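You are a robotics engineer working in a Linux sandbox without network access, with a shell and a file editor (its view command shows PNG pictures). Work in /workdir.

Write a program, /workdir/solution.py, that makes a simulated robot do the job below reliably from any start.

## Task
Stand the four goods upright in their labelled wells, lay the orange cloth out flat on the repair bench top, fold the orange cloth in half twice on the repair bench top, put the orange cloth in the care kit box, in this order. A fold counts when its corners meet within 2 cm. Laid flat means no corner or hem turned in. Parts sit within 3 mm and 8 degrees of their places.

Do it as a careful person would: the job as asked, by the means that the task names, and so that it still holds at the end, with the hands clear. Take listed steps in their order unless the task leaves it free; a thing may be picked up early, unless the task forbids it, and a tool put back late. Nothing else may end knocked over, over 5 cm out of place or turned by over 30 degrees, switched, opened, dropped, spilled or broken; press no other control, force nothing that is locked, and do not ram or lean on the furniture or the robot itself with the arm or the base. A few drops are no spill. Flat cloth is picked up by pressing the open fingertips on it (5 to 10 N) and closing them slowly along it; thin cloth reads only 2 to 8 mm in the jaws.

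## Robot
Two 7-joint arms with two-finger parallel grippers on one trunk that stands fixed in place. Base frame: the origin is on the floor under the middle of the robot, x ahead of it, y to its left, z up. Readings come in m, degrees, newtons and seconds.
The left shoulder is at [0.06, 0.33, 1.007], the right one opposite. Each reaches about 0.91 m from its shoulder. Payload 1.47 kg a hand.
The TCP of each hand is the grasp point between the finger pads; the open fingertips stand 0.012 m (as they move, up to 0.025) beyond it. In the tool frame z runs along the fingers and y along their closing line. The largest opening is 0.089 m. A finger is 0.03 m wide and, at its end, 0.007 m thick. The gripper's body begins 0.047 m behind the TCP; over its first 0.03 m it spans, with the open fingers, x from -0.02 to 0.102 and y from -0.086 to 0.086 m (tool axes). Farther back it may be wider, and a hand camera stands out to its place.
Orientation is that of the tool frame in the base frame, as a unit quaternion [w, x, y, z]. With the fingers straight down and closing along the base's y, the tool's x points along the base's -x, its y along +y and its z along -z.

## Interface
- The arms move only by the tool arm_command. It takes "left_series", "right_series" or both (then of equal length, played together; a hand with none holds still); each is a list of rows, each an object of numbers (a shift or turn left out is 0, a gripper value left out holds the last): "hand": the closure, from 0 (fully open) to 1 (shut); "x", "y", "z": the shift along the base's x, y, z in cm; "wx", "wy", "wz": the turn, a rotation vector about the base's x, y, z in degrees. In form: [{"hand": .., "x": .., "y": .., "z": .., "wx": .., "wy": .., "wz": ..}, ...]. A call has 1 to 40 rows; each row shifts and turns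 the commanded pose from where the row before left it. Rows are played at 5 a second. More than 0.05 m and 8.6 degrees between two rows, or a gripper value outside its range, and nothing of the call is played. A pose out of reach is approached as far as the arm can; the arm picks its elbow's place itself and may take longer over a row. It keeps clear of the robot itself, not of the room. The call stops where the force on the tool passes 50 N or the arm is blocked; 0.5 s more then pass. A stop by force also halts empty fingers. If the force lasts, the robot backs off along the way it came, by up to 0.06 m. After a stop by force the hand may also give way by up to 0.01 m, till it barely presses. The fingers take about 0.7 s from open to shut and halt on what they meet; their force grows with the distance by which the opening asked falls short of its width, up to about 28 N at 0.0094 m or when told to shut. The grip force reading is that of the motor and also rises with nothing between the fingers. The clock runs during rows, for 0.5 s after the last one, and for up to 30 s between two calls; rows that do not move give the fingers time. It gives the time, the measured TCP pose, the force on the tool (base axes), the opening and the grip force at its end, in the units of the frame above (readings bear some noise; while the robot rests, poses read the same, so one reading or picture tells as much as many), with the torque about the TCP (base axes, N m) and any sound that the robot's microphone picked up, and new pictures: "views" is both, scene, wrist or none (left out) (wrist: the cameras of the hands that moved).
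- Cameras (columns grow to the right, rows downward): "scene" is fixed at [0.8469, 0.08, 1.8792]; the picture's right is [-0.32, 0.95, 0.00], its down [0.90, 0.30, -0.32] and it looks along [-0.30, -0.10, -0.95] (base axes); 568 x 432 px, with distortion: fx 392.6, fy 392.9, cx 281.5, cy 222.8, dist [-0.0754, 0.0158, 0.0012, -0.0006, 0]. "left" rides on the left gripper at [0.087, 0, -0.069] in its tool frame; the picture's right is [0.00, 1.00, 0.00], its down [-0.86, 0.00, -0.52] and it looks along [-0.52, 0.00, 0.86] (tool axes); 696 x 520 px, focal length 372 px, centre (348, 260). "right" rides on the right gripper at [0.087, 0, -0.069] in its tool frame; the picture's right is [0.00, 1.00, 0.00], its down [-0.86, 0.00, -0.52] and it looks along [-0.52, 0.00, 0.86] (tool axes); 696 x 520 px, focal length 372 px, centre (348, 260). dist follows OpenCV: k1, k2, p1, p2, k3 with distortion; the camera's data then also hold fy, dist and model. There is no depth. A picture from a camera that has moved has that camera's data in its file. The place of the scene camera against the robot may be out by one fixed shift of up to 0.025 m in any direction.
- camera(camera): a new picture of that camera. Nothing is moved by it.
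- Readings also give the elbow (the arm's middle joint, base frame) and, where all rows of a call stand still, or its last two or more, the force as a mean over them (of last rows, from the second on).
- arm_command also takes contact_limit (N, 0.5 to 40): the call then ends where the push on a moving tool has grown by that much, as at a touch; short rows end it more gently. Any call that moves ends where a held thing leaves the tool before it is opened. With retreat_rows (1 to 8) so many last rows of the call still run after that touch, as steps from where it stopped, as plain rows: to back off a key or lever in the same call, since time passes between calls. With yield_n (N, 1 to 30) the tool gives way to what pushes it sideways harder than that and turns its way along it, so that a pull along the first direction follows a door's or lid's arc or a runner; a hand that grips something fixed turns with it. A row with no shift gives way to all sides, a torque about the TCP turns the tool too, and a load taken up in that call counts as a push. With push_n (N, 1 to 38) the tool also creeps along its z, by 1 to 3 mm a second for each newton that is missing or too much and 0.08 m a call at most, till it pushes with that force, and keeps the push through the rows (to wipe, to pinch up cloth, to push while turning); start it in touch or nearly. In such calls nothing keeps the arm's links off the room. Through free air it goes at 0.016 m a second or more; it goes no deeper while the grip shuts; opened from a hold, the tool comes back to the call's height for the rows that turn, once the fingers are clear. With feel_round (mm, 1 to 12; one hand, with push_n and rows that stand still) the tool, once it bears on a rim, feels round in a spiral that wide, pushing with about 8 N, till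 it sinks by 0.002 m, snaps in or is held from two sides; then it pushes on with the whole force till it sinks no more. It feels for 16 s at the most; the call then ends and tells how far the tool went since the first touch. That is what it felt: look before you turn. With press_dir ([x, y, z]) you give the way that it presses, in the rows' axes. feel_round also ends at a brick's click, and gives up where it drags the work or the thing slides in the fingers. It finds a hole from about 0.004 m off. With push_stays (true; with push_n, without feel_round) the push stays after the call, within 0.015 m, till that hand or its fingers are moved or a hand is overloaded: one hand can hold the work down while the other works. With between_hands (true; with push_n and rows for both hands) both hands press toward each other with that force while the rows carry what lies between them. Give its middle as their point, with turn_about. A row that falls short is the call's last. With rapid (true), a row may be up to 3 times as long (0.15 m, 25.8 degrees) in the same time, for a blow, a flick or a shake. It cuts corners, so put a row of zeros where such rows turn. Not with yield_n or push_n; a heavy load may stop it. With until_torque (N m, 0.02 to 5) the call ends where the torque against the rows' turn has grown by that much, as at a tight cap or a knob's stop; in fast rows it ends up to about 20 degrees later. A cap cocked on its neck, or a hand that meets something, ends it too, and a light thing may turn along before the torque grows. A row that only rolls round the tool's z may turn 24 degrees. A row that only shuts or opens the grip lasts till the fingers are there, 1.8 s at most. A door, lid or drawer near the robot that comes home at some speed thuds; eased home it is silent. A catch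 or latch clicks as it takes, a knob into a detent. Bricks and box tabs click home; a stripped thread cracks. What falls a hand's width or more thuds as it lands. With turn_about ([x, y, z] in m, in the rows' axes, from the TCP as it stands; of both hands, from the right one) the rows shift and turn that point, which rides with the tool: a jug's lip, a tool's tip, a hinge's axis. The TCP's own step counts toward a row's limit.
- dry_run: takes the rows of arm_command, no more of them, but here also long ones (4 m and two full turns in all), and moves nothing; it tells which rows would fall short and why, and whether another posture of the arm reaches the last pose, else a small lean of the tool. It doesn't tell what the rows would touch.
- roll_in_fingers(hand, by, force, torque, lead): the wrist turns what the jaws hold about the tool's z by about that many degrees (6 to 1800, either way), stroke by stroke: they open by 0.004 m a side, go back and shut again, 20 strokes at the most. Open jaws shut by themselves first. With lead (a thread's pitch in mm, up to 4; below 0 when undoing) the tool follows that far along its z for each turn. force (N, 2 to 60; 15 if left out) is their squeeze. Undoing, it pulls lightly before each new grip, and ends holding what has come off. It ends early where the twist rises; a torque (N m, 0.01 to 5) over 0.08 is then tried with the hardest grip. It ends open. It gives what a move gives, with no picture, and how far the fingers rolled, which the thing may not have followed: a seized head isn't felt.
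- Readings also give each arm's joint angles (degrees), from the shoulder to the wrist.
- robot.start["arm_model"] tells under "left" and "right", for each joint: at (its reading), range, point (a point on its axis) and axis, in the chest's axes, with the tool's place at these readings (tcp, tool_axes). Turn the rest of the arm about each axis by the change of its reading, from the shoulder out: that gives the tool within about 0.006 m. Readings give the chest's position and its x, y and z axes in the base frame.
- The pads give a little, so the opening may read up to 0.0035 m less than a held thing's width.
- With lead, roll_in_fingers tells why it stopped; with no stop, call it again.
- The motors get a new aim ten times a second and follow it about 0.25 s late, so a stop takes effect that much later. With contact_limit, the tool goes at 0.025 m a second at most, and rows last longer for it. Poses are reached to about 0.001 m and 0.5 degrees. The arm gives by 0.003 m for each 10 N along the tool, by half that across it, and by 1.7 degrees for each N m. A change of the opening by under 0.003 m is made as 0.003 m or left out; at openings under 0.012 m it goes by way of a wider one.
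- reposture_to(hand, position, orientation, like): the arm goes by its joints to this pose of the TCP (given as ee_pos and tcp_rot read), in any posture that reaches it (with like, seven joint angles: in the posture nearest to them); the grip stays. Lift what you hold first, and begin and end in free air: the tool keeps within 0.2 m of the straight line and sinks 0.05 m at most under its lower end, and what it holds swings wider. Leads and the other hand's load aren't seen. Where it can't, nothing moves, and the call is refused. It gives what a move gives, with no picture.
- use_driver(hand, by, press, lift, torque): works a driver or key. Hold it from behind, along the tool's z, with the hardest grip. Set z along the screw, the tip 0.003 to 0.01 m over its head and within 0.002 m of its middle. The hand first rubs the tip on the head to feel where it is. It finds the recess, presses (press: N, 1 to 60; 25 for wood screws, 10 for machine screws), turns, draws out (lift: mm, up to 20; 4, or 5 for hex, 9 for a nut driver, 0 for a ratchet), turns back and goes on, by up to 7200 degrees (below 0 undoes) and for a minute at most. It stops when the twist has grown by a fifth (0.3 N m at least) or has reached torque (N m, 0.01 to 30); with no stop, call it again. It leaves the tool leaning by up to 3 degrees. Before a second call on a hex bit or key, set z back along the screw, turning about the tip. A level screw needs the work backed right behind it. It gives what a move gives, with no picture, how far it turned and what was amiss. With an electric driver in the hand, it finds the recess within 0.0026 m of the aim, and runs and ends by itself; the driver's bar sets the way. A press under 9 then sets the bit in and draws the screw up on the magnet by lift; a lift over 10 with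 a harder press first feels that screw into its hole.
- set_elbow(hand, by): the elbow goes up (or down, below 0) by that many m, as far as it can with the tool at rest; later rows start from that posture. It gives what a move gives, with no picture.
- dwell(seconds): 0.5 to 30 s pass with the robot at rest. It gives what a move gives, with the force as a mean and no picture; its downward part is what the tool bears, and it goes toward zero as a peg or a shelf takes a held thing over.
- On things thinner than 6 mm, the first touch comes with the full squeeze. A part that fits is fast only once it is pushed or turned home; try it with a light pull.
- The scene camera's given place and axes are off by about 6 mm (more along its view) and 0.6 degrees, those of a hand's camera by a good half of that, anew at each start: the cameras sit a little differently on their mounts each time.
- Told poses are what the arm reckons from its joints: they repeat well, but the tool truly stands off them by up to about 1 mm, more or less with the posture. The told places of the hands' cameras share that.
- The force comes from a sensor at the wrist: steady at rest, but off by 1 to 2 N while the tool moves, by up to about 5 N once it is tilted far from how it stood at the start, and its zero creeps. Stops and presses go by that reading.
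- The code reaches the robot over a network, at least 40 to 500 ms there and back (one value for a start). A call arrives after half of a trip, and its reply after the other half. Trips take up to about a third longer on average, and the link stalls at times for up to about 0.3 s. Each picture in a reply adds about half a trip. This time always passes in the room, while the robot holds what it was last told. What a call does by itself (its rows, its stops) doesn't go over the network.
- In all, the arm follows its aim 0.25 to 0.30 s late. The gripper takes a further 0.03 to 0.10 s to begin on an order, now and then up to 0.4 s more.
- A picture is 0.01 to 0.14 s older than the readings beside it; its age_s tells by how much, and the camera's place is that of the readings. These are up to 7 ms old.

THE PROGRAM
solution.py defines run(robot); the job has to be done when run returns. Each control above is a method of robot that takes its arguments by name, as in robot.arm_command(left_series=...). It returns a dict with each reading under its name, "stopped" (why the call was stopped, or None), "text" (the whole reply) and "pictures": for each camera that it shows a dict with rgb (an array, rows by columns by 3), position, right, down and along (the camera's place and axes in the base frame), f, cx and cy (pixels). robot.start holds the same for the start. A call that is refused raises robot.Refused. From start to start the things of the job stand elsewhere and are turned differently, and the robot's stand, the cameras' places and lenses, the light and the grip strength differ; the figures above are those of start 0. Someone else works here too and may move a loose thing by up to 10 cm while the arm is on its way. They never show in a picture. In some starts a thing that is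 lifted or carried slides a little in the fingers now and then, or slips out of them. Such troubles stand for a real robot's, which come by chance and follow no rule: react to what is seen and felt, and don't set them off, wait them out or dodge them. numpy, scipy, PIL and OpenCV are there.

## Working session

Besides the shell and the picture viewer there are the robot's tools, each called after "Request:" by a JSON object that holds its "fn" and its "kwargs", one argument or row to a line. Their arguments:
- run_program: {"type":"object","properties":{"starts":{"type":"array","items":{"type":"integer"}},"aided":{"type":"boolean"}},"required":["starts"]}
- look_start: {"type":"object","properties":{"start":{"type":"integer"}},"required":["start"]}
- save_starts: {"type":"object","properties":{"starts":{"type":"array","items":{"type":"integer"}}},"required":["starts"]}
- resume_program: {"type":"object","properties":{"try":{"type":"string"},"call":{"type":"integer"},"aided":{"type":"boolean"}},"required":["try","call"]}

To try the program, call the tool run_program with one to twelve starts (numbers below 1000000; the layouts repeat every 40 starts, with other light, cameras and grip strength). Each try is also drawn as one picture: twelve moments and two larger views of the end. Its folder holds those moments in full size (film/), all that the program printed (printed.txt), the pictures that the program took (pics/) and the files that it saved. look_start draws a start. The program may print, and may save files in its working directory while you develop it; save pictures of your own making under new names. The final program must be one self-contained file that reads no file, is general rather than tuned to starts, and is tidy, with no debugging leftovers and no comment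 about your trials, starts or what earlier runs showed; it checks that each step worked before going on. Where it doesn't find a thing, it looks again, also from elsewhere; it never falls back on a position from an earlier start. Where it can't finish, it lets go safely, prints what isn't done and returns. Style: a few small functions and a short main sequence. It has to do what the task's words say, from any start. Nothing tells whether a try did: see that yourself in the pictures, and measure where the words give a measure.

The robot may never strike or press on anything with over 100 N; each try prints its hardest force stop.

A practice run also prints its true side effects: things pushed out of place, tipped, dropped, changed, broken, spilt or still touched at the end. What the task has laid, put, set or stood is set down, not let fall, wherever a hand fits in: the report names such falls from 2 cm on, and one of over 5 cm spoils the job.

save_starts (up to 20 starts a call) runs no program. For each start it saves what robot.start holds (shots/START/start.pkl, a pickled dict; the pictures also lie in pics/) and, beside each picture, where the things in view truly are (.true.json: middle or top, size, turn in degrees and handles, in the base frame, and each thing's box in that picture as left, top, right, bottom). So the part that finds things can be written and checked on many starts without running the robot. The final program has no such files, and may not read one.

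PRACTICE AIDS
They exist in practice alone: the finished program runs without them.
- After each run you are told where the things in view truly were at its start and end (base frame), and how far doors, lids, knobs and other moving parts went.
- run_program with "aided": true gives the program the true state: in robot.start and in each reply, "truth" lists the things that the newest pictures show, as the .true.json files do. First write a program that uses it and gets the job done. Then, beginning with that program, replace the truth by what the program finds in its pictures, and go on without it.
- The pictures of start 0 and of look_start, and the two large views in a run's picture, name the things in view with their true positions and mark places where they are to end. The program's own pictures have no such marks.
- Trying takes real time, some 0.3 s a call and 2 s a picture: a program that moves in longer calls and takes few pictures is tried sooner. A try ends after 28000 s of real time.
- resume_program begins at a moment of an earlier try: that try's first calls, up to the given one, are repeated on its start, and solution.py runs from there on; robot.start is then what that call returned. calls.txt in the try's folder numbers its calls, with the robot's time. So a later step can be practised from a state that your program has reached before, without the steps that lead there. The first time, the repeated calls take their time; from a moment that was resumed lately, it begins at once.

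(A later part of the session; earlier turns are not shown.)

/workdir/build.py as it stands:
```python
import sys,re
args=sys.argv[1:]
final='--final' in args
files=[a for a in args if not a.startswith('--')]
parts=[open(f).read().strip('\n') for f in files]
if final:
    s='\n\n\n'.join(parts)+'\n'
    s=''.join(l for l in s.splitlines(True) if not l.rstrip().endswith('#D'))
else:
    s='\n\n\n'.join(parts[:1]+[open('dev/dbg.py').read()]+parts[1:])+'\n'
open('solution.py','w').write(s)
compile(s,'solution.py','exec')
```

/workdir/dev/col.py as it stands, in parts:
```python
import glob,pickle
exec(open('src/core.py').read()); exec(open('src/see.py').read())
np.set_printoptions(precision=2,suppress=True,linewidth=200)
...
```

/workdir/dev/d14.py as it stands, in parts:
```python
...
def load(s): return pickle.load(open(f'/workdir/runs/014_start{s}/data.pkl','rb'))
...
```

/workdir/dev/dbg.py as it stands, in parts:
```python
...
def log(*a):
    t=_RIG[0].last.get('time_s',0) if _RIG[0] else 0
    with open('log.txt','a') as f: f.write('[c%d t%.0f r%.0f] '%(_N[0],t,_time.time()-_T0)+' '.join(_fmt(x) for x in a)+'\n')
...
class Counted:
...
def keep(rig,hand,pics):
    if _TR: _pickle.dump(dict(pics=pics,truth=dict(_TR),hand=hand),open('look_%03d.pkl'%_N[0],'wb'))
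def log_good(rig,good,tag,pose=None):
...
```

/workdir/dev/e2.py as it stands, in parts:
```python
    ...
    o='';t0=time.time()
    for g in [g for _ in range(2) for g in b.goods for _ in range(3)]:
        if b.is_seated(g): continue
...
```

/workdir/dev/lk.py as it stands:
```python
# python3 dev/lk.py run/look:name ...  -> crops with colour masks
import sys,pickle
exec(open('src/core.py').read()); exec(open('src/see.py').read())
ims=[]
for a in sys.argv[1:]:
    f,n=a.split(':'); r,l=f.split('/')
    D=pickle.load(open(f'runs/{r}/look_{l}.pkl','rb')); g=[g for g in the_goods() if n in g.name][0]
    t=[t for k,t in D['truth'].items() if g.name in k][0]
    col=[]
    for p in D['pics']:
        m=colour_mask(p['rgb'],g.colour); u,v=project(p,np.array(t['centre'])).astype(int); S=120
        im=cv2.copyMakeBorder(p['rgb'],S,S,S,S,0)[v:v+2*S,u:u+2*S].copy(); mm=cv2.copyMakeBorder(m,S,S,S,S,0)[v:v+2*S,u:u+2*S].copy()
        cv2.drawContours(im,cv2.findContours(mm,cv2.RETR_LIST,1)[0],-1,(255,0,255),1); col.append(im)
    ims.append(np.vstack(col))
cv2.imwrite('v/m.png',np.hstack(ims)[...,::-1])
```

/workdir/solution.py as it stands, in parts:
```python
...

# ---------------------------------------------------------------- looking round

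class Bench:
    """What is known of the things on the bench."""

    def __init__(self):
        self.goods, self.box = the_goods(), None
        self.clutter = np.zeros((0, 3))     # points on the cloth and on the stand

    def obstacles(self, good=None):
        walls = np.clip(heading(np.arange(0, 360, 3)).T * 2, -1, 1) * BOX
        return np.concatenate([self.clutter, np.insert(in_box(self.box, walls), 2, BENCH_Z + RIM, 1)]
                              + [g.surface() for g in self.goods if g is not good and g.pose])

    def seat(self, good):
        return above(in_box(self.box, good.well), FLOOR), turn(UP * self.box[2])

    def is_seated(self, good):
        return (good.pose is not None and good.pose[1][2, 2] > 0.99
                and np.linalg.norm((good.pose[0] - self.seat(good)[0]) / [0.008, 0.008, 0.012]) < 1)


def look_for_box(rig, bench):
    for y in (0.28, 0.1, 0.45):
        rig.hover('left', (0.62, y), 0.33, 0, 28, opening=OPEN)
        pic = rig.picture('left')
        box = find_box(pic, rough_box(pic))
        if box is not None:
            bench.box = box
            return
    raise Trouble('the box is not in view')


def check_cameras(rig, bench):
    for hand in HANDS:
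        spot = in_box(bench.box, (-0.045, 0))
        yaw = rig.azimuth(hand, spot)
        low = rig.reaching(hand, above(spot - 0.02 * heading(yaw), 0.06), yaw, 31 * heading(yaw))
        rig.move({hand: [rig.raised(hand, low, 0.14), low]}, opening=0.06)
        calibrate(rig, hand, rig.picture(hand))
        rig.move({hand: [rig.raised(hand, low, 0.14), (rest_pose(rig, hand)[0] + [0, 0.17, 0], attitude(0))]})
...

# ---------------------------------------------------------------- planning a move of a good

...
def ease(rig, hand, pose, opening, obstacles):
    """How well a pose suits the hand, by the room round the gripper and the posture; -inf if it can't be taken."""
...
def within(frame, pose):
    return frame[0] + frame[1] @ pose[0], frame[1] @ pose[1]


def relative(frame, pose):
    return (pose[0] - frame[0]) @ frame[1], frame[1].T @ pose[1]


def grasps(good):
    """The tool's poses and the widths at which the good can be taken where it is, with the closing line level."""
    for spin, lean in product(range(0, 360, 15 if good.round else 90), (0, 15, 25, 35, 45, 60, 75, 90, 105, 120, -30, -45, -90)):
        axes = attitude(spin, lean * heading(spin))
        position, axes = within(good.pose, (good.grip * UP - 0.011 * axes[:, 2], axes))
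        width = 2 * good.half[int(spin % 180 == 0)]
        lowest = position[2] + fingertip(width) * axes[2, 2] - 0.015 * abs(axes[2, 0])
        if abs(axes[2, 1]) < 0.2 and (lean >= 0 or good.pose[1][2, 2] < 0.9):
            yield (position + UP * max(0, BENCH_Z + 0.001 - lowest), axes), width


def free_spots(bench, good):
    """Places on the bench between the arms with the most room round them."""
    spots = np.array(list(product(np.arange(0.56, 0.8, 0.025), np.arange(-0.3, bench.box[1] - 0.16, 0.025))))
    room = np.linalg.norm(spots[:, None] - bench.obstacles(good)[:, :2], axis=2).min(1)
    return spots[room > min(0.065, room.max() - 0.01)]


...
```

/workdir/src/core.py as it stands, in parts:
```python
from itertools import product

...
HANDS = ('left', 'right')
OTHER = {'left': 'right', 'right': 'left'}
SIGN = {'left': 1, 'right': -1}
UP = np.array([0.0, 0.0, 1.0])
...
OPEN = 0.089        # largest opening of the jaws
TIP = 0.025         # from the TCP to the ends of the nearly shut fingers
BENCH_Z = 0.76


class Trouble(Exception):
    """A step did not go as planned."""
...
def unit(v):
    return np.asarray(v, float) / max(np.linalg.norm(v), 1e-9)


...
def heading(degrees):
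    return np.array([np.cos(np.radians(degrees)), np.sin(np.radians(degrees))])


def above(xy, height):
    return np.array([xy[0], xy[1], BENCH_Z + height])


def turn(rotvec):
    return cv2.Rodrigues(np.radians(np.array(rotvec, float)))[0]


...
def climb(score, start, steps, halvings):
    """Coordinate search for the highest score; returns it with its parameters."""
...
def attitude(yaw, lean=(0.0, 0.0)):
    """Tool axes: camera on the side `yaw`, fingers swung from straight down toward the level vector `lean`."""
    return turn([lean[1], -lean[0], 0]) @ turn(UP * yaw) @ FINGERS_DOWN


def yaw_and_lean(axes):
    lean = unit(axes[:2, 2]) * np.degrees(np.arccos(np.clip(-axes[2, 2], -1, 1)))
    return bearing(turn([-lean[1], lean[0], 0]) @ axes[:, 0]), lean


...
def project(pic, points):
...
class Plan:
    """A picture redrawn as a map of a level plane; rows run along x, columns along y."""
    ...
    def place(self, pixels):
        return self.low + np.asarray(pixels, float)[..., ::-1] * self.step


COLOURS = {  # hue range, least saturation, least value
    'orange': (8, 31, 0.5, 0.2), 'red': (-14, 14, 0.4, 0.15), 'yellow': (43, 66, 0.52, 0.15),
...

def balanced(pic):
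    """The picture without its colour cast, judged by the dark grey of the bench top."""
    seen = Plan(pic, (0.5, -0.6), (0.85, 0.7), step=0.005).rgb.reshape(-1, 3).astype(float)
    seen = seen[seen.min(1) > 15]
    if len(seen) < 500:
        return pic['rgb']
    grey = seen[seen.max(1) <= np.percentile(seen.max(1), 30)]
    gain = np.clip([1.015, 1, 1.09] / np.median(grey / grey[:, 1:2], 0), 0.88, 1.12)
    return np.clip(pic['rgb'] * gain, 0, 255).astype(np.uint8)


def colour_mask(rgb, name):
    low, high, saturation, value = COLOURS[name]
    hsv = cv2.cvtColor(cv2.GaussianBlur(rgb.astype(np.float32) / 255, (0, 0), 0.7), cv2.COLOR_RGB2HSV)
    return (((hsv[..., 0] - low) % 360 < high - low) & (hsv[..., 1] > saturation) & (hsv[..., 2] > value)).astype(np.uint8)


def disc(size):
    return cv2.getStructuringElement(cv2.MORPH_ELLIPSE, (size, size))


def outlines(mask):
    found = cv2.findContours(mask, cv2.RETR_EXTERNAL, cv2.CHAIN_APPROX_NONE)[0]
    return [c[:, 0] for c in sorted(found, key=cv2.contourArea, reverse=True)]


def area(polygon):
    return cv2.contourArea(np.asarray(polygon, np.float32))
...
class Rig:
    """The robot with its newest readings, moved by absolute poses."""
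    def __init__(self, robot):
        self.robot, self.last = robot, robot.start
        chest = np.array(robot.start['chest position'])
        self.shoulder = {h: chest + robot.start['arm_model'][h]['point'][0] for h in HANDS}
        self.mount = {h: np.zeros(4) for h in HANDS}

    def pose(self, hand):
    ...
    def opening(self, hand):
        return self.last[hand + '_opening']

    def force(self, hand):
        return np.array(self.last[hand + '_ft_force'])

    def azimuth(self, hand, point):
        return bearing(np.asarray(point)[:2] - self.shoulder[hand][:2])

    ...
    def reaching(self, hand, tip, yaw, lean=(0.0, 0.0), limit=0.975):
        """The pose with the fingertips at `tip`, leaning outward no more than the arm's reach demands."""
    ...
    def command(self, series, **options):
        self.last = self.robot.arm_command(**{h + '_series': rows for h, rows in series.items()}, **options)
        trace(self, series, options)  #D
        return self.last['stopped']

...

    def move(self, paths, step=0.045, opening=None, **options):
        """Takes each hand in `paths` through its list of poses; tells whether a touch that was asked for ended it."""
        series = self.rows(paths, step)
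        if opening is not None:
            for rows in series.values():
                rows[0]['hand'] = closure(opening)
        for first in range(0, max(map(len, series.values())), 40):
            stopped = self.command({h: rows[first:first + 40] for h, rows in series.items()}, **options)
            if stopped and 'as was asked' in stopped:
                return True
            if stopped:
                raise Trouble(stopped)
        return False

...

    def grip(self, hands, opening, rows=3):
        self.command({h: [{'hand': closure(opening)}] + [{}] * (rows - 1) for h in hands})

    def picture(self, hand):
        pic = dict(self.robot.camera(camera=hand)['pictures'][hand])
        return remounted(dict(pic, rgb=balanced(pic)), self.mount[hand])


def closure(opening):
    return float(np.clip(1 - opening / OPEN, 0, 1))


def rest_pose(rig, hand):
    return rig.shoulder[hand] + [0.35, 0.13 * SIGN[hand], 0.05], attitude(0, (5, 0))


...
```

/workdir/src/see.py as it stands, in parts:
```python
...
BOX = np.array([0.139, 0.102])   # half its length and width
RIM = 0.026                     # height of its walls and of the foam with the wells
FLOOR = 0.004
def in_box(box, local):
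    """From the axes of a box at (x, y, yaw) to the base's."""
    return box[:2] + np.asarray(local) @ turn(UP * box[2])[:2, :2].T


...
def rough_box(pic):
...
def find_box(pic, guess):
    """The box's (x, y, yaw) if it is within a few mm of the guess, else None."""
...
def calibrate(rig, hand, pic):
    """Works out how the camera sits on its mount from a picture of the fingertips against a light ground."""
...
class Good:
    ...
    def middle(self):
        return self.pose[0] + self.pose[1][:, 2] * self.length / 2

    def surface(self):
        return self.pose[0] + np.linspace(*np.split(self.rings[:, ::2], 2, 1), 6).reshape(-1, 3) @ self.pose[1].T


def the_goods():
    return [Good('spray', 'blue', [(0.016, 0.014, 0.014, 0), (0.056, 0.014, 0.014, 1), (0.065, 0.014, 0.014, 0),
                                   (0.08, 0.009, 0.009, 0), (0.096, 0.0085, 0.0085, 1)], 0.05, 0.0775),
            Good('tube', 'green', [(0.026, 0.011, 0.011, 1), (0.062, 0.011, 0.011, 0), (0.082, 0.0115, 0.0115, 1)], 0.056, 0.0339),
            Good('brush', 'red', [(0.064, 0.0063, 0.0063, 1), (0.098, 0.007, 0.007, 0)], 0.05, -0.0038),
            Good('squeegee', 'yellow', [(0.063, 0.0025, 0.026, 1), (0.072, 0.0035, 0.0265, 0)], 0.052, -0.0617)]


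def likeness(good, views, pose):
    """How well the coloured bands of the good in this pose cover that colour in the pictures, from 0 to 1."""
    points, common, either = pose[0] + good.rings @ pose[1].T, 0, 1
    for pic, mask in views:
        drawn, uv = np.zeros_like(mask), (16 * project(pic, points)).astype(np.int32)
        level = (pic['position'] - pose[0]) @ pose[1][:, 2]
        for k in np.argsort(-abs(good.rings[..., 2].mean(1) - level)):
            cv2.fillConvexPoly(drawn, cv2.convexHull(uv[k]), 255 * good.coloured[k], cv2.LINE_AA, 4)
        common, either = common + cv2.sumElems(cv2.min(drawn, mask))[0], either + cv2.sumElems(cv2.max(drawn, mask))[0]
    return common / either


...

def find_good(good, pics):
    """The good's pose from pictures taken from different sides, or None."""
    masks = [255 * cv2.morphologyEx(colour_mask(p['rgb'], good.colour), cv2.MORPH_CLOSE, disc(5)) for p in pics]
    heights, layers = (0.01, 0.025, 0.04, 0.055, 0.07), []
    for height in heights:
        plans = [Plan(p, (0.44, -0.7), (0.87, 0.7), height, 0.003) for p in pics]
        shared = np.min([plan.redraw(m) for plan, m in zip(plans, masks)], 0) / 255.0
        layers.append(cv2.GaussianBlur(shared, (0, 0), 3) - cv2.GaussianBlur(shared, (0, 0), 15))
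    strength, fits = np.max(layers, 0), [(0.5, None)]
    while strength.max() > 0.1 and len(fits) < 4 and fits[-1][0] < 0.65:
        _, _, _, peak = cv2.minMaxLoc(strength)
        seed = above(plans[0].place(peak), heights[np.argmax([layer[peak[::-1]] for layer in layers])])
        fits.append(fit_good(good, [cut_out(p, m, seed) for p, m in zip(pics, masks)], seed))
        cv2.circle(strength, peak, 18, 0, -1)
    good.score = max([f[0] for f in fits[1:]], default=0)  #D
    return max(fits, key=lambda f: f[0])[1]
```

View /workdir/v/m.png

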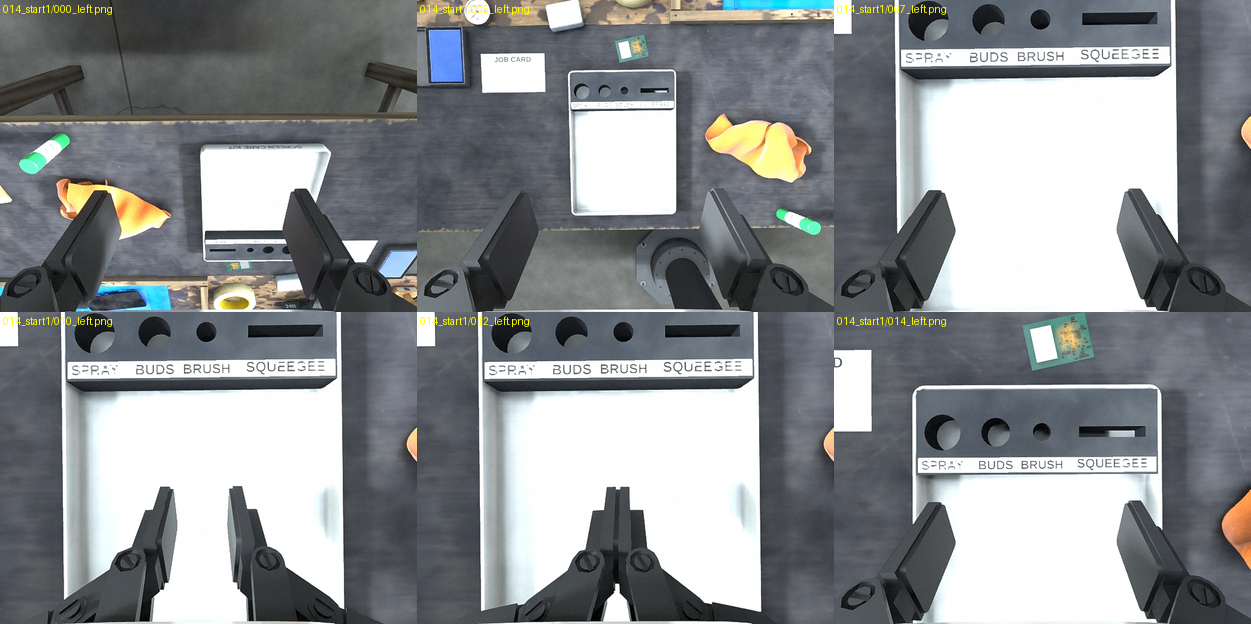

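```bash
cd /workdir && grep -h 'MOVE brush\|released brush' runs/015_start{16,33}/log.txt | cut -c1-150; python3 - <<'E'
import re
s=open('src/core.py').read()
a=s.index("COLOURS = {"); b=s.index("def disc(")
s=s[:a]+'''def balanced(pic):
    """The picture without its colour cast, judged by the dark grey of the bench top."""
    seen = Plan(pic, (0.5, -0.6), (0.85, 0.7), step=0.005).rgb.reshape(-1, 3).astype(float)
    seen = seen[seen.min(1) > 15]
    if len(seen) < 500:
        return pic['rgb']
    grey = seen[seen.max(1) <= np.percentile(seen.max(1), 30)]
    gain = np.clip([1.015, 1, 1.09] / np.median(grey / grey[:, 1:2], 0), 0.88, 1.12)
    return np.clip(pic['rgb'] * np.where(pic['rgb'] < 250, gain, 1), 0, 255).astype(np.uint8)


def colour_mask(rgb, name):
    """Where the picture has that colour. Glare shifts warm hues to yellow, but keeps their ratio of blue to green."""
    rgb = cv2.GaussianBlur(rgb.astype(np.float32) / 255, (0, 0), 0.7)
    hue, saturation, value = cv2.split(cv2.cvtColor(rgb, cv2.COLOR_RGB2HSV))
    pale, glare = rgb[..., 2] / (rgb[..., 1] + 1e-6), value > 0.95
    low, high, test = {
        'orange': (8, 31 + 31 * glare, np.where(glare, pale < 0.66, (saturation > 0.47) & (value > 0.2))),
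        'yellow': (43, 66, pale < np.where(hue > 56, 0.46, 0.4)),
        'wood': (30, 62, (pale > 0.62) & (saturation > 0.13) & (value > 0.35)),
        'red': (-14, 14, saturation > 0.4),
        'green': (100, 170, saturation > 0.3),
        'blue': (196 - 20 * glare, 226, (saturation > 0.42) & (value > 0.22))}[name]
    return (((hue - low) % 360 < high - low) & (value > 0.14) & test).astype(np.uint8)


'''+s[b:]
a=s.index("    def move(self"); b=s.index("    def grip(self")
s=s[:a]+'''    def move(self, paths, step=0.045, opening=None, slack=0.012, **options):
        """Takes each hand in `paths` through its list of poses; tells whether a touch that was asked for ended it."""
        series = self.rows(paths, step)
        if opening is not None:
            for rows in series.values():
                rows[0]['hand'] = closure(opening)
        for first in range(0, max(map(len, series.values())), 40):
            stopped = self.command({h: rows[first:first + 40] for h, rows in series.items()}, **options)
            if stopped and 'as was asked' in stopped:
                return True
            if stopped:
                raise Trouble(stopped)
        if any(np.linalg.norm(self.pose(h)[0] - poses[-1][0]) > slack for h, poses in paths.items()):
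            raise Trouble('a pose is out of reach')
        return False

    def view(self, hand, xy, height, yaw, lean=0, opening=OPEN):
        """A picture with the fingertips at a height over a place, leaning toward the camera's side."""
        self.park(OTHER[hand])
        self.move({hand: [self.reaching(hand, above(xy, height), yaw, lean * heading(yaw))]}, opening=opening, slack=0.1)
        return self.picture(hand)

    def raised(self, hand, pose, height):
        """The pose with its fingertips at least that high."""
        tip = pose[0] + TIP * pose[1][:, 2]
        return self.reaching(hand, above(tip, max(height, tip[2] - BENCH_Z)), *yaw_and_lean(pose[1]))

    def shift(self, hand, by, **options):
        position, axes = self.pose(hand)
        return self.move({hand: [(position + by, axes)]}, **options)

    def park(self, *hands):
        away = [h for h in hands if np.linalg.norm(self.pose(h)[0] - self.rest[h][0]) > 0.01]
        if away:
            self.move({h: [self.raised(h, self.pose(h), 0.14), self.rest[h]] for h in away}, slack=np.inf)
        for hand in away:
            if np.abs(self.last[hand + '_joint angles'][:5:2]).max() > 45:
                self.untwist(hand)

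    def untwist(self, hand):
        """Goes to the rest pose with the camera on the far side and the joints in the middle of their range."""
        position, axes = self.rest[hand]
        x, y, z, w = Rot.from_matrix(axes).as_quat()
        self.last = self.robot.reposture_to(hand=hand, position=position.tolist(), orientation=[w, x, y, z],
                                            like=[0, -17, 0, 125, 0, 55, 0])
        log('untwist', hand, self.last[hand + '_joint angles'])  #D

'''+s[b:]
s=s[:s.index("\n\ndef rest_pose")]+'\n'
s=s.replace("        self.mount = {h: np.zeros(4) for h in HANDS}\n","        self.rest = {h: (self.shoulder[h] + [0.35, 0.13 * SIGN[h], 0.05], attitude(0, (5, 0))) for h in HANDS}\n        self.mount = {h: np.zeros(4) for h in HANDS}\n")
open('src/core.py','w').write(s)

s=open('src/see.py').read()
a=s.index("def likeness("); b=s.index("def find_good(")
s=s[:a]+'''def likeness(good, views, pose, hidden):
    """How well the good's coloured bands, less its `hidden` foot, cover that colour in the pictures, from 0 to 1."""
    points, common, either = pose[0] + np.maximum(good.rings, (-1, -1, hidden)) @ pose[1].T, 0, 1
    for pic, mask in views:
        drawn, uv = np.zeros_like(mask), (16 * project(pic, points)).astype(np.int32)
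        level = (pic['position'] - pose[0]) @ pose[1][:, 2]
        for k in np.argsort(-abs(good.rings[..., 2].mean(1) - level)):
            cv2.fillConvexPoly(drawn, cv2.convexHull(uv[k]), 255 * good.coloured[k], cv2.LINE_AA, 4)
        common, either = common + cv2.sumElems(cv2.min(drawn, mask))[0], either + cv2.sumElems(cv2.max(drawn, mask))[0]
    return common / either


def cut_out(pic, mask, point):
    size = int(0.085 * pic['f'] / max((point - pic['position']) @ pic['along'], 0.1))
    u, v = np.maximum(project(pic, point).astype(int) - size, 0)
    return dict(pic, cx=pic['cx'] - u, cy=pic['cy'] - v), mask[v:v + 2 * size, u:u + 2 * size].copy()


def fit_good(good, views, seed):
    """The best (likeness, pose) near the point `seed`: standing, sunk in a socket, lying or, failing those, aslant."""
    sight = np.mean([unit(seed - pic['position']) for pic, _ in views], 0)
    steps = np.diag([0.008, 0.008, 0, 16, 10, 10, 0])    # middle, yaw, pitch, roll, hidden length
    steps[2, :3] = 0.008 * sight

    def pose(p):
        axes = turn(UP * p[3]) @ turn([p[5], 0, 0]) @ turn([0, p[4], 0])
        return p[:3] - axes[:, 2] * good.length / 2, axes

    def search(start, free, halvings):
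        return climb(lambda p: likeness(good, views, pose(p), p[6]) - 3 * abs(p[2] - start[2]), start, steps[free], halvings)

    def best(fits):
        return sorted(fits, key=lambda fit: -fit[0])[:3]
    starts = []
    for yaw, pitch, hidden in [*product([0] if good.round else [0, 60, -60], [0], [0, 0.02]), *product(range(0, 360, 60), [90], [0])]:
        height = BENCH_Z + (good.half[0] if pitch else good.length / 2 + hidden / 4)
        starts.append(np.r_[seed + sight * (height - seed[2]) / sight[2], yaw, pitch, 0, hidden])
    fits = best(search(p, [0, 1, 2, 3], 4) for _, p in best(search(p, [0, 1, 3], 1) for p in starts))
    if fits[0][0] < 0.75:
        fits += [(value - 0.15, p) for value, p in (search(p, range(6), 3) for _, p in fits)]
    value, p = best(fits)[0]
    return value, pose(p)


def right_way_round(good, pics, pose):
    """A lying good of one colour looks alike both ways round; its top is where more is seen beyond that colour."""
    end = good.rings[0, -1, 2]
    beyond = np.array(list(product([0], good.half[1] * np.linspace(-0.6, 0.6, 9), np.linspace(end + 0.003, good.length + 0.006, 20))))

    def contrast(candidate):
        points = candidate[0] + beyond.reshape(9, 20, 3) @ candidate[1].T
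        return sum(map_coordinates(pic['rgb'][..., 2], project(pic, points).T[::-1], order=1).mean(1).std() for pic in pics)
    if len(good.rings) > 2 or pose[1][2, 2] > 0.7:
        return pose
    return max(pose, (pose[0] + end * pose[1][:, 2], pose[1] * [1, -1, -1]), key=contrast)


'''+s[b:]
s=s.replace("    return max(fits, key=lambda f: f[0])[1]\n","    pose = max(fits, key=lambda f: f[0])[1]\n    return pose and right_way_round(good, pics, pose)\n")
open('src/see.py','w').write(s)
E
cat > dev/e3.py <<'E'
# offline perception test on look pickles: prints only outliers and a summary
import glob,pickle,sys,time
exec(open('src/core.py').read()); exec(open('src/see.py').read())
np.set_printoptions(precision=1,suppress=True,linewidth=200)
from collections import defaultdict
from multiprocessing import Pool
def one(f):
    cv2.setNumThreads(1)
    D=pickle.load(open(f,'rb')); n=int(f[-7:-4]); out=[]
    for g in the_goods():
        t=[t for k,t in D['truth'].items() if g.name in k][0]
        c=np.array(t['centre']); uv=[project(p,c) for p in D['pics']]
        if not all(abs(u[0]-348)<70 and 30<u[1]<330 for u in uv) or t['call']!=n: continue
        t0=time.time(); p=find_good(g,D['pics']); dt=time.time()-t0
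        if p is None: out.append((f,g.name,g.score,None,t['tilt'],0,dt)); continue
        e=1000*(p[0]+p[1][:,2]*g.length/2-c); out.append((f,g.name,g.score,e,t['tilt'],np.degrees(np.arccos(min(1,p[1][2,2]))),dt))
    return out
R=sum(Pool(2).map(one,sorted(sum([glob.glob(f'runs/{a}*/look_*.pkl') for a in sys.argv[1:]],[]))),[])
S=defaultdict(list)
for f,n,sc,e,tt,et,dt in R:
    if e is None or np.abs(e).max()>5 or abs(tt-et)>4 or sc<0.62: print(f[5:-4],n,'%.2f'%sc,e,tt,round(et))
    if e is not None: S[n].append([100*sc,*np.abs(e),dt])
for n in S: print(n,len(S[n]),np.mean(S[n],0),np.max(S[n],0))
E
time python3 dev/e3.py 015
```

```text
[c69 t156 r236] MOVE brush well left pick [0.5554, -0.3389, 0.8289] -60.0000 [17.5, -30.3109] to [0.75, 0.2761, 0.764] -5.0000 [34.8668, -3.0505]
[c79 t185 r287] released brush 0.71 tilt 0 err [-1.0, -1.9, 0.0] true [0.751, 0.278, 0.813] tilt 0 WELL [1.0, 0.8, -0.0] o 0.0189 0.0437 F [-0.4  0.4 
[c59 t162 r244] MOVE brush well left pick [0.5885, -0.2297, 0.8248] -45.0000 [17.6777, -17.6777] to [0.7501, 0.3281, 0.764] 0.0625 [25.0, 0.0273]
[c69 t191 r293] released brush 0.73 tilt 0 err [1.1, 0.1, 0.0] true [0.749, 0.328, 0.813] tilt 0 WELL [2.0, 1.8, -0.0] o 0.0188 0.0888 F [ 0.1 -0.3 -0
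015_start0/look_148 squeegee 0.78 [ 5.6 -1.3 -3.1] 90 105
015_start1/look_035 spray 0.74 [ 0.6 -0.1 -5. ] 0 0
015_start1/look_100 squeegee 0.81 [ 3.4  0.8 -5.6] 0 0
015_start1/look_112 squeegee 0.91 [ 4.2  1.9 -6.2] 0 0
015_start1/look_139 squeegee 0.90 [ 3.4  3.2 -5.1] 0 0
015_start1/look_214 squeegee 0.89 [ 3.9  3.9 -5.6] 0 0
015_start1/look_218 squeegee 0.89 [ 3.8  3.6 -5.6] 0 0
015_start16/look_113 squeegee 0.90 [ 0.7 -0.1 -5.6] 0 0
015_start16/look_117 squeegee 0.91 [ 0.1 -0.3 -5.2] 0 0
015_start16/look_131 squeegee 0.85 [ 1.6  0.3 -6.7] 0 0
015_start16/look_135 squeegee 0.85 [ 1.8  0.3 -7.2] 0 0
015_start16/look_149 squeegee 0.85 [ 2.1  0.  -6.7] 0 0
015_start16/look_153 squeegee 0.85 [ 2.1 -0.  -6.8] 0 0
015_start16/look_167 squeegee 0.85 [ 1.5 -0.5 -7. ] 0 0
015_start16/look_171 squeegee 0.84 [ 1.5  0.  -6.2] 0 0
015_start16/look_185 squeegee 0.85 [ 2.4  0.3 -7.1] 0 0
015_start33/look_024 squeegee 0.35 None 0 0
015_start33/look_078 squeegee 0.84 [ 1.7  0.6 -6. ] 0 0
015_start33/look_121 squeegee 0.85 [ 1.3  2.1 -5.4] 0 0
015_start33/look_125 squeegee 0.86 [ 2.   2.6 -5.9] 0 0
015_start33/look_139 squeegee 0.86 [ 1.1  2.1 -5.8] 0 0
015_start33/look_143 squeegee 0.86 [ 0.8  2.  -5.4] 0 0
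015_start33/look_157 squeegee 0.86 [ 1.4  1.8 -5.9] 0 0
015_start33/look_161 squeegee 0.87 [ 1.5  2.4 -5.8] 0 0
015_start33/look_175 squeegee 0.85 [ 0.3  2.1 -5.4] 0 0
brush 23 [82.   1.9  1.2  1.8  0.2] [88.2  4.5  2.6  3.5  0.3]
squeegee 45 [85.   1.7  1.4  4.5  0.3] [93.6  5.6  3.9  7.2  0.4]
spray 23 [86.3  1.   1.   2.5  0.3] [91.9  3.8  2.2  5.   0.3]
tube 13 [77.9  1.   1.2  1.8  0.3] [92.   3.8  4.   3.   0.3]
real	0m15.054s
user	0m25.181s
sys	0m2.060s
```

```bash
cd /workdir && sed -i 's/(0.063, 0.0025, 0.026, 1)/(0.058, 0.0025, 0.026, 1)/' src/see.py && python3 dev/e3.py 015; python3 dev/lk.py 015_start33/024:sq 015_start0/148:sq 015_start1/035:spray 015_start1/112:sq
```

```text
015_start0/look_148 squeegee 0.81 [12.5 -1.1 -1.5] 90 90
015_start0/look_185 squeegee 0.89 [-6.1 -1.6 -2.8] 90 90
015_start0/look_189 squeegee 0.88 [-6.3 -1.6 -1.9] 90 90
015_start0/look_193 squeegee 0.89 [-6.1 -1.6 -2.3] 90 90
015_start1/look_035 spray 0.74 [ 0.6 -0.1 -5. ] 0 0
015_start33/look_024 squeegee 0.35 None 0 0
brush 23 [82.   1.9  1.2  1.8  0.2] [88.2  4.5  2.6  3.5  0.3]
squeegee 45 [85.8  2.   1.4  1.5  0.3] [96.7 12.5  4.8  4.3  0.3]
spray 23 [86.3  1.   1.   2.5  0.3] [91.9  3.8  2.2  5.   0.3]
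tube 13 [77.9  1.   1.2  1.8  0.3] [92.   3.8  4.   3.   0.4]
```

View /workdir/v/m.png

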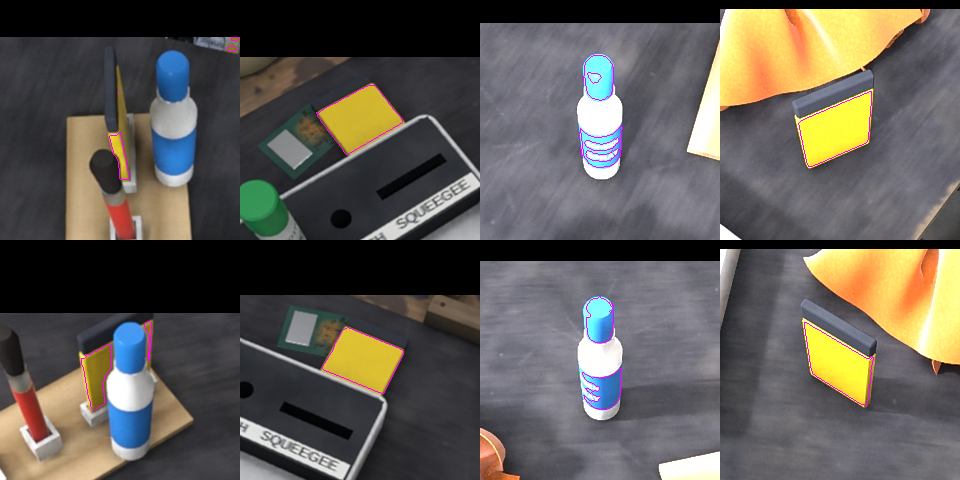

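```bash
cd /workdir && sed -i "s/'blue': (196 - 20 \* glare, 226,/'blue': (178, 226,/" src/core.py && python3 - <<'E'
s=open('src/goods.py').read()
a=s.index("# ---------------------------------------------------------------- planning")
head='''# ---------------------------------------------------------------- looking round

class Bench:
    """What is known of the things on the bench."""

    def __init__(self):
        self.goods, self.box = the_goods(), None
        self.clutter = np.zeros((0, 3))     # points on the cloth and on the stand

    def obstacles(self, good=None):
        walls = np.clip(heading(np.arange(0, 360, 3)).T * 2, -1, 1) * BOX
        back = np.linspace(above((BACK + 0.01, -0.6), 0.05), above((BACK + 0.01, 0.6), 0.05), 60)
        return np.concatenate([self.clutter, back, np.insert(in_box(self.box, walls), 2, BENCH_Z + RIM, 1)]
                              + [g.surface() for g in self.goods if g is not good and g.pose])

    def seat(self, good):
        return above(in_box(self.box, good.well), FLOOR), turn(UP * self.box[2])

    def is_seated(self, good):
        return (good.pose is not None and good.pose[1][2, 2] > 0.95
                and np.linalg.norm((good.pose[0] - self.seat(good)[0]) / [0.012, 0.012, 0.014]) < 1)


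def look_for_box(rig, bench, opening=OPEN):
    """Finds the box from above; goods that stood in it are taken to have moved with it."""
    seated = [good for good in bench.goods if bench.is_seated(good)]
    for y in (0.28 if bench.box is None else bench.box[1], 0.1, 0.45):
        pic = rig.view('left', (0.64, y), 0.33, 0, 28, opening)
        box = find_box(pic, rough_box(pic))
        if box is not None:
            bench.box = box
            for good in seated:
                good.pose = bench.seat(good)
            return
    raise Trouble('the box is not in view')


def check_cameras(rig, bench):
    """Calibrates both hand cameras over the white floor of the box."""
    look_for_box(rig, bench)
    for hand in HANDS:
        spot = in_box(bench.box, (-0.045, 0))
        yaw = rig.azimuth(hand, spot)
        low = rig.reaching(hand, above(spot - 0.02 * heading(yaw), 0.06), yaw, 31 * heading(yaw))
        rig.move({hand: [rig.raised(hand, low, 0.14), low]}, opening=0.06)
        calibrate(rig, hand, rig.picture(hand))
        rig.park(hand)


def look_for_clutter(rig, bench):
    """Maps the cloth and the stand from above."""
    plan = Plan(rig.view('right', (0.6, bench.box[1] - 0.36), 0.35, 0, 25), (0.48, -0.7), (0.83, bench.box[1]), 0.005, 0.006)
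    bench.clutter = np.concatenate([
        np.insert(plan.place(np.argwhere(cv2.morphologyEx(colour_mask(plan.rgb, name), cv2.MORPH_OPEN, disc(3)))[:, ::-1]),
                  2, BENCH_Z + height, 1) for name, height in (('orange', 0.06), ('wood', 0.015))])


def look_at(rig, bench, hand, spot, scale=1.0):
    """Two slanting pictures of a spot; notes the goods that they show."""
    far = np.linalg.norm(spot - rig.shoulder[hand][:2]) - 0.15 * scale > 0.4
    pics = [rig.view(hand, spot + scale * (-0.15 if far else 0.07) * heading(yaw), 0.13 * scale, yaw, 45 * far)
            for yaw in rig.azimuth(hand, spot) + SIGN[hand] * np.array([-25, 35])]
    keep(rig, hand, pics)  #D
    for good in bench.goods:
        expected = good.pose and np.linalg.norm(good.middle()[:2] - spot) < 0.02
        if expected or not good.pose:
            good.pose = find_good(good, pics)
            if good.pose or expected: log_good(rig, good, hand[0] + ' sees')  #D


def search(rig, bench):
    """Looks along the bench till all goods are found."""
    for x, dy in [(0.62, -0.55), (0.62, -0.35), (0.62, -0.68), *product((0.72, 0.55), (-0.15, 0.05, -0.35, -0.55, 0.25))]:
        if not all(good.pose for good in bench.goods):
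            look_at(rig, bench, 'left' if dy > -0.3 else 'right', np.array([x, bench.box[1] + dy]), 1.4)


'''
s=head+s[a:]
a=s.index("def free_spots(")
s=s[:a]+'''def free_spots(rig, bench, good):
    """Places on the bench between the arms with room round them."""
    spots = np.array(list(product(np.arange(0.56, 0.8, 0.025), np.arange(-0.3, bench.box[1] - 0.16, 0.025))))
    spots = spots[np.linalg.norm(spots - rig.shoulder['left'][:2], axis=1) < 0.82]
    room = np.linalg.norm(spots[:, None] - bench.obstacles(good)[:, :2], axis=2).min(1)
    spots = spots[room > min(0.065, room.max() - 0.01)]
    return spots[::1 + len(spots) // 12]


def best_move(rig, hands, good, start, goals, obstacles):
    """(hand, tool's pose to pick, width, goal) to take the good from `start` to one of the goals, or None."""
    for hand in hands:
        picks = sorted(((ease(rig, hand, pick, width + 0.016, obstacles), pick, width) for pick, width in grasps(good, start)),
                       key=lambda p: -p[0])
        moves = []
        for first, pick, width in picks:
            if first > -np.inf and len(moves) < 8:
                hold = relative(start, pick)
                second, goal = max(((ease(rig, hand, within(g, hold), width + 0.006, obstacles), g) for g in goals), key=lambda g: g[0])
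                moves += [(first + second, hand, pick, width, goal)] * int(second > -np.inf)
        if moves:
            return max(moves, key=lambda m: m[0])[1:]
    return None


def plan_move(rig, bench, good):
    """The good's next move: into its well, else upright within the left hand's reach, else lying so that it can be raised."""
    obstacles, spots = bench.obstacles(good), free_spots(rig, bench, good)
    foot, axes = bench.seat(good)
    seated = [(foot, axes @ turn(UP * spin)) for spin in range(0, 360, 5 if good.round else 180)]
    standing = [(above(s, 0), turn(UP * (rig.azimuth('left', s) + spin))) for s in spots
                for spin in range(0, 360, 30) if good.round or good.pose[1][2, 2] < 0.9 or spin % 180 == 0]
    move = (best_move(rig, ['left'], good, good.pose, seated, obstacles)
            or best_move(rig, ['right', 'left'], good, good.pose, standing, obstacles))
    for yaw, spot in product((180, 150, 210, 120, 240), spots):
        if not move:
            lying = above(spot - heading(yaw) * good.length / 2, good.half[0]), turn(UP * yaw) @ turn([0, 90, 0])
            if best_move(rig, HANDS, good, lying, standing, obstacles):
                rolled = [(lying[0], lying[1] @ turn(UP * spin)) for spin in (0, 180)]
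                move = best_move(rig, HANDS, good, good.pose, rolled, obstacles)
    return move


# ---------------------------------------------------------------- moving the goods

def lifted(pose, rise):
    return pose[0] + rise * UP, pose[1]


def take(rig, hand, pick, width):
    rig.move({hand: [rig.raised(hand, pick, 0.135)]}, opening=width + 0.016)
    rig.move({hand: [lifted(pick, 0.04), pick]}, contact_limit=6)
    if np.linalg.norm(rig.pose(hand)[0] - pick[0]) > 0.004:
        raise Trouble('the fingers did not get down')
    rig.grip([hand], 0, 2)
    if abs(rig.opening(hand) - width) > 0.004:
        raise Trouble('the fingers hold nothing of the right width')


def carry(rig, hand, pose, obstacles):
    """Takes the held good to a pose, no higher than the things on the way demand."""
    way = np.linspace(rig.tip(hand)[:2], pose[0][:2], 30)
    passed = np.linalg.norm(obstacles[:, None, :2] - way, axis=2).min(1) < 0.08
    height = obstacles[passed, 2].max(initial=BENCH_Z + RIM) - BENCH_Z + 0.075
    rig.move({hand: [lifted(rig.pose(hand), 0.03), rig.raised(hand, rig.pose(hand), height), rig.raised(hand, pose, height), pose]},
             step=0.035)


def release(rig, hand, wider):
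    rig.grip([hand], rig.opening(hand) + wider, 2)
    rig.move({hand: [lifted(rig.pose(hand), 0.04), rig.raised(hand, rig.pose(hand), 0.135)]}, step=0.025, slack=np.inf)


def set_down(rig, hand, pose, obstacles):
    carry(rig, hand, lifted(pose, 0.02), obstacles)
    rig.shift(hand, -0.03 * UP, contact_limit=2.5)
    release(rig, hand, 0.016)


def put_in_well(rig, bench, good, hold, axes):
    """Lowers the held good into its well, feeling for the hole if it meets the rim; tells whether it went in."""
    axes = bench.seat(good)[1].T @ axes

    def over(rise):
        return lifted(within(bench.seat(good), (axes @ hold[0], axes @ hold[1])), rise)
    for attempt in range(2):
        carry(rig, 'left', over(0.04), bench.obstacles(good))
        box = find_box(rig.picture('left'), bench.box)
        if box is not None or attempt:
            break
        look_for_box(rig, bench, opening=None)
    bench.box = bench.box if box is None else box
    rig.move({'left': [over(0.034)]})
    rig.move({'left': [over(-0.008)]}, contact_limit=3)
    log_good(rig, good, 'touch', within(rig.pose('left'), relative(hold, (np.zeros(3), np.eye(3)))))  #D
    if rig.pose('left')[0][2] > over(0.012)[0][2]:
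        rig.command({'left': [{}] * 3}, push_n=5, feel_round=5, press_dir=[0, 0, -1])
        log_good(rig, good, 'felt', within(rig.pose('left'), relative(hold, (np.zeros(3), np.eye(3)))))  #D
    return rig.pose('left')[0][2] < over(0.012)[0][2]


def advance(rig, bench, good, hand):
    """Has a close look at the good and takes it one step nearer to its well."""
    look_at(rig, bench, hand, good.middle()[:2])
    move = good.pose and not bench.is_seated(good) and plan_move(rig, bench, good)
    if not move:
        return
    hand, pick, width, goal = move
    hold, obstacles = relative(good.pose, pick), bench.obstacles(good)
    log('MOVE', good.name, hand, 'pick', pick[0], *yaw_and_lean(pick[1]), 'to', goal[0], *yaw_and_lean(within(goal, hold)[1]))  #D
    rig.park(OTHER[hand])
    take(rig, hand, pick, width)
    fumble(rig, hand, good)  #D
    good.pose = goal
    if not bench.is_seated(good):
        set_down(rig, hand, within(goal, hold), obstacles)
    elif put_in_well(rig, bench, good, hold, goal[1]):
        release(rig, hand, 0.006)
        good.pose = bench.seat(good)
        look_at(rig, bench, hand, good.middle()[:2])
    else:
        good.pose = max(((above(s, 0), goal[1]) for s in free_spots(rig, bench, good)),
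                        key=lambda pose: ease(rig, hand, within(pose, hold), width, obstacles))
        set_down(rig, hand, within(good.pose, hold), obstacles)
    log_good(rig, good, 'released')  #D
    rig.park(hand)


def let_go_safely(rig):
    """Lowers whatever the hands hold till it rests on something, opens them and takes them clear."""
    for hand in HANDS:
        with suppress(Trouble, rig.robot.Refused):
            if rig.holds(hand):
                rig.move({hand: [rig.reaching(hand, above(rig.tip(hand), 0.015), *yaw_and_lean(rig.pose(hand)[1]))]}, contact_limit=3)
    for hand in HANDS:
        with suppress(Trouble, rig.robot.Refused):
            if rig.holds(hand) or rig.tip(hand)[2] < BENCH_Z + 0.12:
                release(rig, hand, 0.012)
        with suppress(Trouble, rig.robot.Refused):
            rig.park(hand)


def stand_goods(rig, bench):
    """Moves the goods, standing ones first, till all are seen in their wells."""
    look_for_box(rig, bench)
    look_for_clutter(rig, bench)
    for _ in range(14):
        search(rig, bench)
        left = sorted((g for g in bench.goods if g.pose and not bench.is_seated(g)), key=lambda g: g.pose[1][2, 2] < 0.9)
        good, move = next(((g, m) for g in left if (m := plan_move(rig, bench, g))), (None, None))
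        if not move:
            break
        advance(rig, bench, good, move[0])
    if missing := [g.name for g in bench.goods if not bench.is_seated(g)]:
        raise Trouble('not in its well: ' + ', '.join(missing))


def persist(step, tries, rig, *arguments):
    """Runs a step, and again with the hands freed if it goes wrong; tells whether it worked."""
    for _ in range(tries):
        try:
            step(rig, *arguments)
            return True
        except (Trouble, rig.robot.Refused) as trouble:
            log('TROUBLE', step.__name__, trouble)  #D
            reason = trouble
            let_go_safely(rig)
    print(f"Not done: {step.__name__.replace('_', ' ')} ({reason})")
    return False
'''
s=s.replace('''def grasps(good):
    """The tool's poses and the widths at which the good can be taken where it is, with the closing line level."""''','''def grasps(good, pose):
    """The tool's poses and the widths at which the good can be taken, with the closing line level."""''')
s=s.replace("within(good.pose, (good.grip * UP","within(pose, (good.grip * UP").replace("(lean >= 0 or good.pose[1][2, 2] < 0.9)","(lean >= 0 or pose[1][2, 2] < 0.9)")
open('src/goods.py','w').write(s)
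s=open('src/core.py').read()
s=s.replace("from itertools import product","from contextlib import suppress\nfrom itertools import product")
s=s.replace("BENCH_Z = 0.76\n","BENCH_Z = 0.76\nFRONT, BACK = 0.475, 0.87   # the edges of the bench top\n")
s=s.replace('''    def force(self, hand):''','''    def holds(self, hand):
        return self.opening(hand) > 0.0008 and self.last[hand + '_gripper_force'] > 10

    def force(self, hand):''')
open('src/core.py','w').write(s)
E
cat >> dev/dbg.py <<'E'
_DROP=set()
def fumble(rig,hand,good):
    # practice only: puts the good down tipped over, to exercise the recovery
    if good.name in _DROP and hand=='left':
        _DROP.discard(good.name)
        b=_BENCH[0]; sp=free_spots(rig,b,good); s=sp[int(rig.last['time_s']*10)%len(sp)]
        if int(rig.last['time_s']*10)%3==0: s=in_box(b.box,(-0.035,0))
        carry(rig,hand,rig.reaching(hand,above(s,0.1),*yaw_and_lean(turn([15,-10,0])@rig.pose(hand)[1])),b.obstacles(good))
        rig.grip([hand],OPEN,3); good.pose=None
        raise Trouble('practice drop')
_BENCH=[None]
E
cat > dev/t5.py <<'E'
def run(robot):
    rig, bench = Rig(Counted(robot)), Bench()
    _BENCH[0]=bench
    k=int(os.getcwd().split('start')[-1])
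    if k>=40: _DROP.update([('brush','spray'),('squeegee','tube')][k%2])
    try:
        for h in HANDS: rig.untwist(h)
        persist(check_cameras, 2, rig, bench)
        persist(stand_goods, 6, rig, bench)
        rig.park(*HANDS)
    except Exception as e:
        import traceback; log(traceback.format_exc()[-700:])
import os
E
python3 build.py src/core.py src/see.py src/goods.py dev/t5.py; grep -h -A3 'left_opening' runs/013_start9/*.txt | head -5; grep -c . solution.py
python3 - <<'E'
s=open('/workdir/dev/e2.py').read()
a=s.index("    for g in [g for _ in range(2)")
s=s[:a]+'''    for _ in range(14):
        left = sorted((g for g in b.goods if g.pose and not b.is_seated(g)), key=lambda g: g.pose[1][2, 2] < 0.9)
        g, m = next(((g, m) for g in left if (m := plan_move(rig, b, g))), (None, None))
        if not m: break
        y,l=yaw_and_lean(m[1][1]); y2,l2=yaw_and_lean(within(m[3],relative(g.pose,m[1]))[1]); ly=g.pose[1][2,2]<0.9
        g.pose=m[3]
        if ly: o+=' %s:%s(%d,%d>%d,%d)'%(g.name[:2],m[0][0].upper(),y,round(l@heading(y)),y2,round(l2@heading(y2)))
        elif not b.is_seated(g): o+=' '+g.name[:2]
    print(s,o,'OK' if all(map(b.is_seated,b.goods)) else 'FAIL',int(time.time()-t0),end=' |')
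'''
open('/workdir/dev/e2.py','w').write(s)
E
python3 dev/e2.py
```

```text
690
0  tu sq OK 0 |1  sq sp:R(9,60>125,-30) OK 0 |2  sp br sq OK 1 |3  sp sq OK 0 |4  tu:L(-17,60>-90,-30) OK 0 |5  OK 0 |6  sq tu:L(173,-30>0,60) OK 0 |7  br sq OK 0 |8  sq sp:L(-13,45>104,-45) OK 0 |9  sq OK 0 |10  sq OK 0 |11  sq OK 0 |12  sp:L(-25,60>104,-30) OK 0 |13  sq sp:R(-4,-15>150,-15) sp:L(-30,45>104,-45) OK 1 |14  sq OK 0 |15  sq OK 0 |16  sp sq OK 0 |17  sp br sq OK 0 |18  sq OK 0 |19  sp sq OK 0 |20  br sq sp:R(-17,0>180,0) sp:L(0,45>99,-45) OK 0 |21  sq OK 0 |22  tu sq OK 0 |23  br sq OK 0 |24  sp tu br sq OK 0 |25  sp OK 0 |26  sq OK 0 |27  sp tu sq OK 0 |28  tu:R(-27,15>150,15) tu:L(-30,60>-90,-30) OK 0 |29  sq OK 0 |30  tu sq OK 0 |31  sq OK 0 |32  sp:R(-20,0>150,0) sp:L(-30,45>110,-45) OK 1 |33  sq tu:L(-165,-30>4,60) OK 0 |34  sp tu:R(17,0>150,0) tu:L(-30,60>-90,-30) OK 1 |35  br sq sp:R(-27,15>180,15) sp:L(0,60>94,-30) OK 0 |36  tu sq OK 0 |37  sq OK 0 |38  sq OK 0 |39  sq OK 0 |
```

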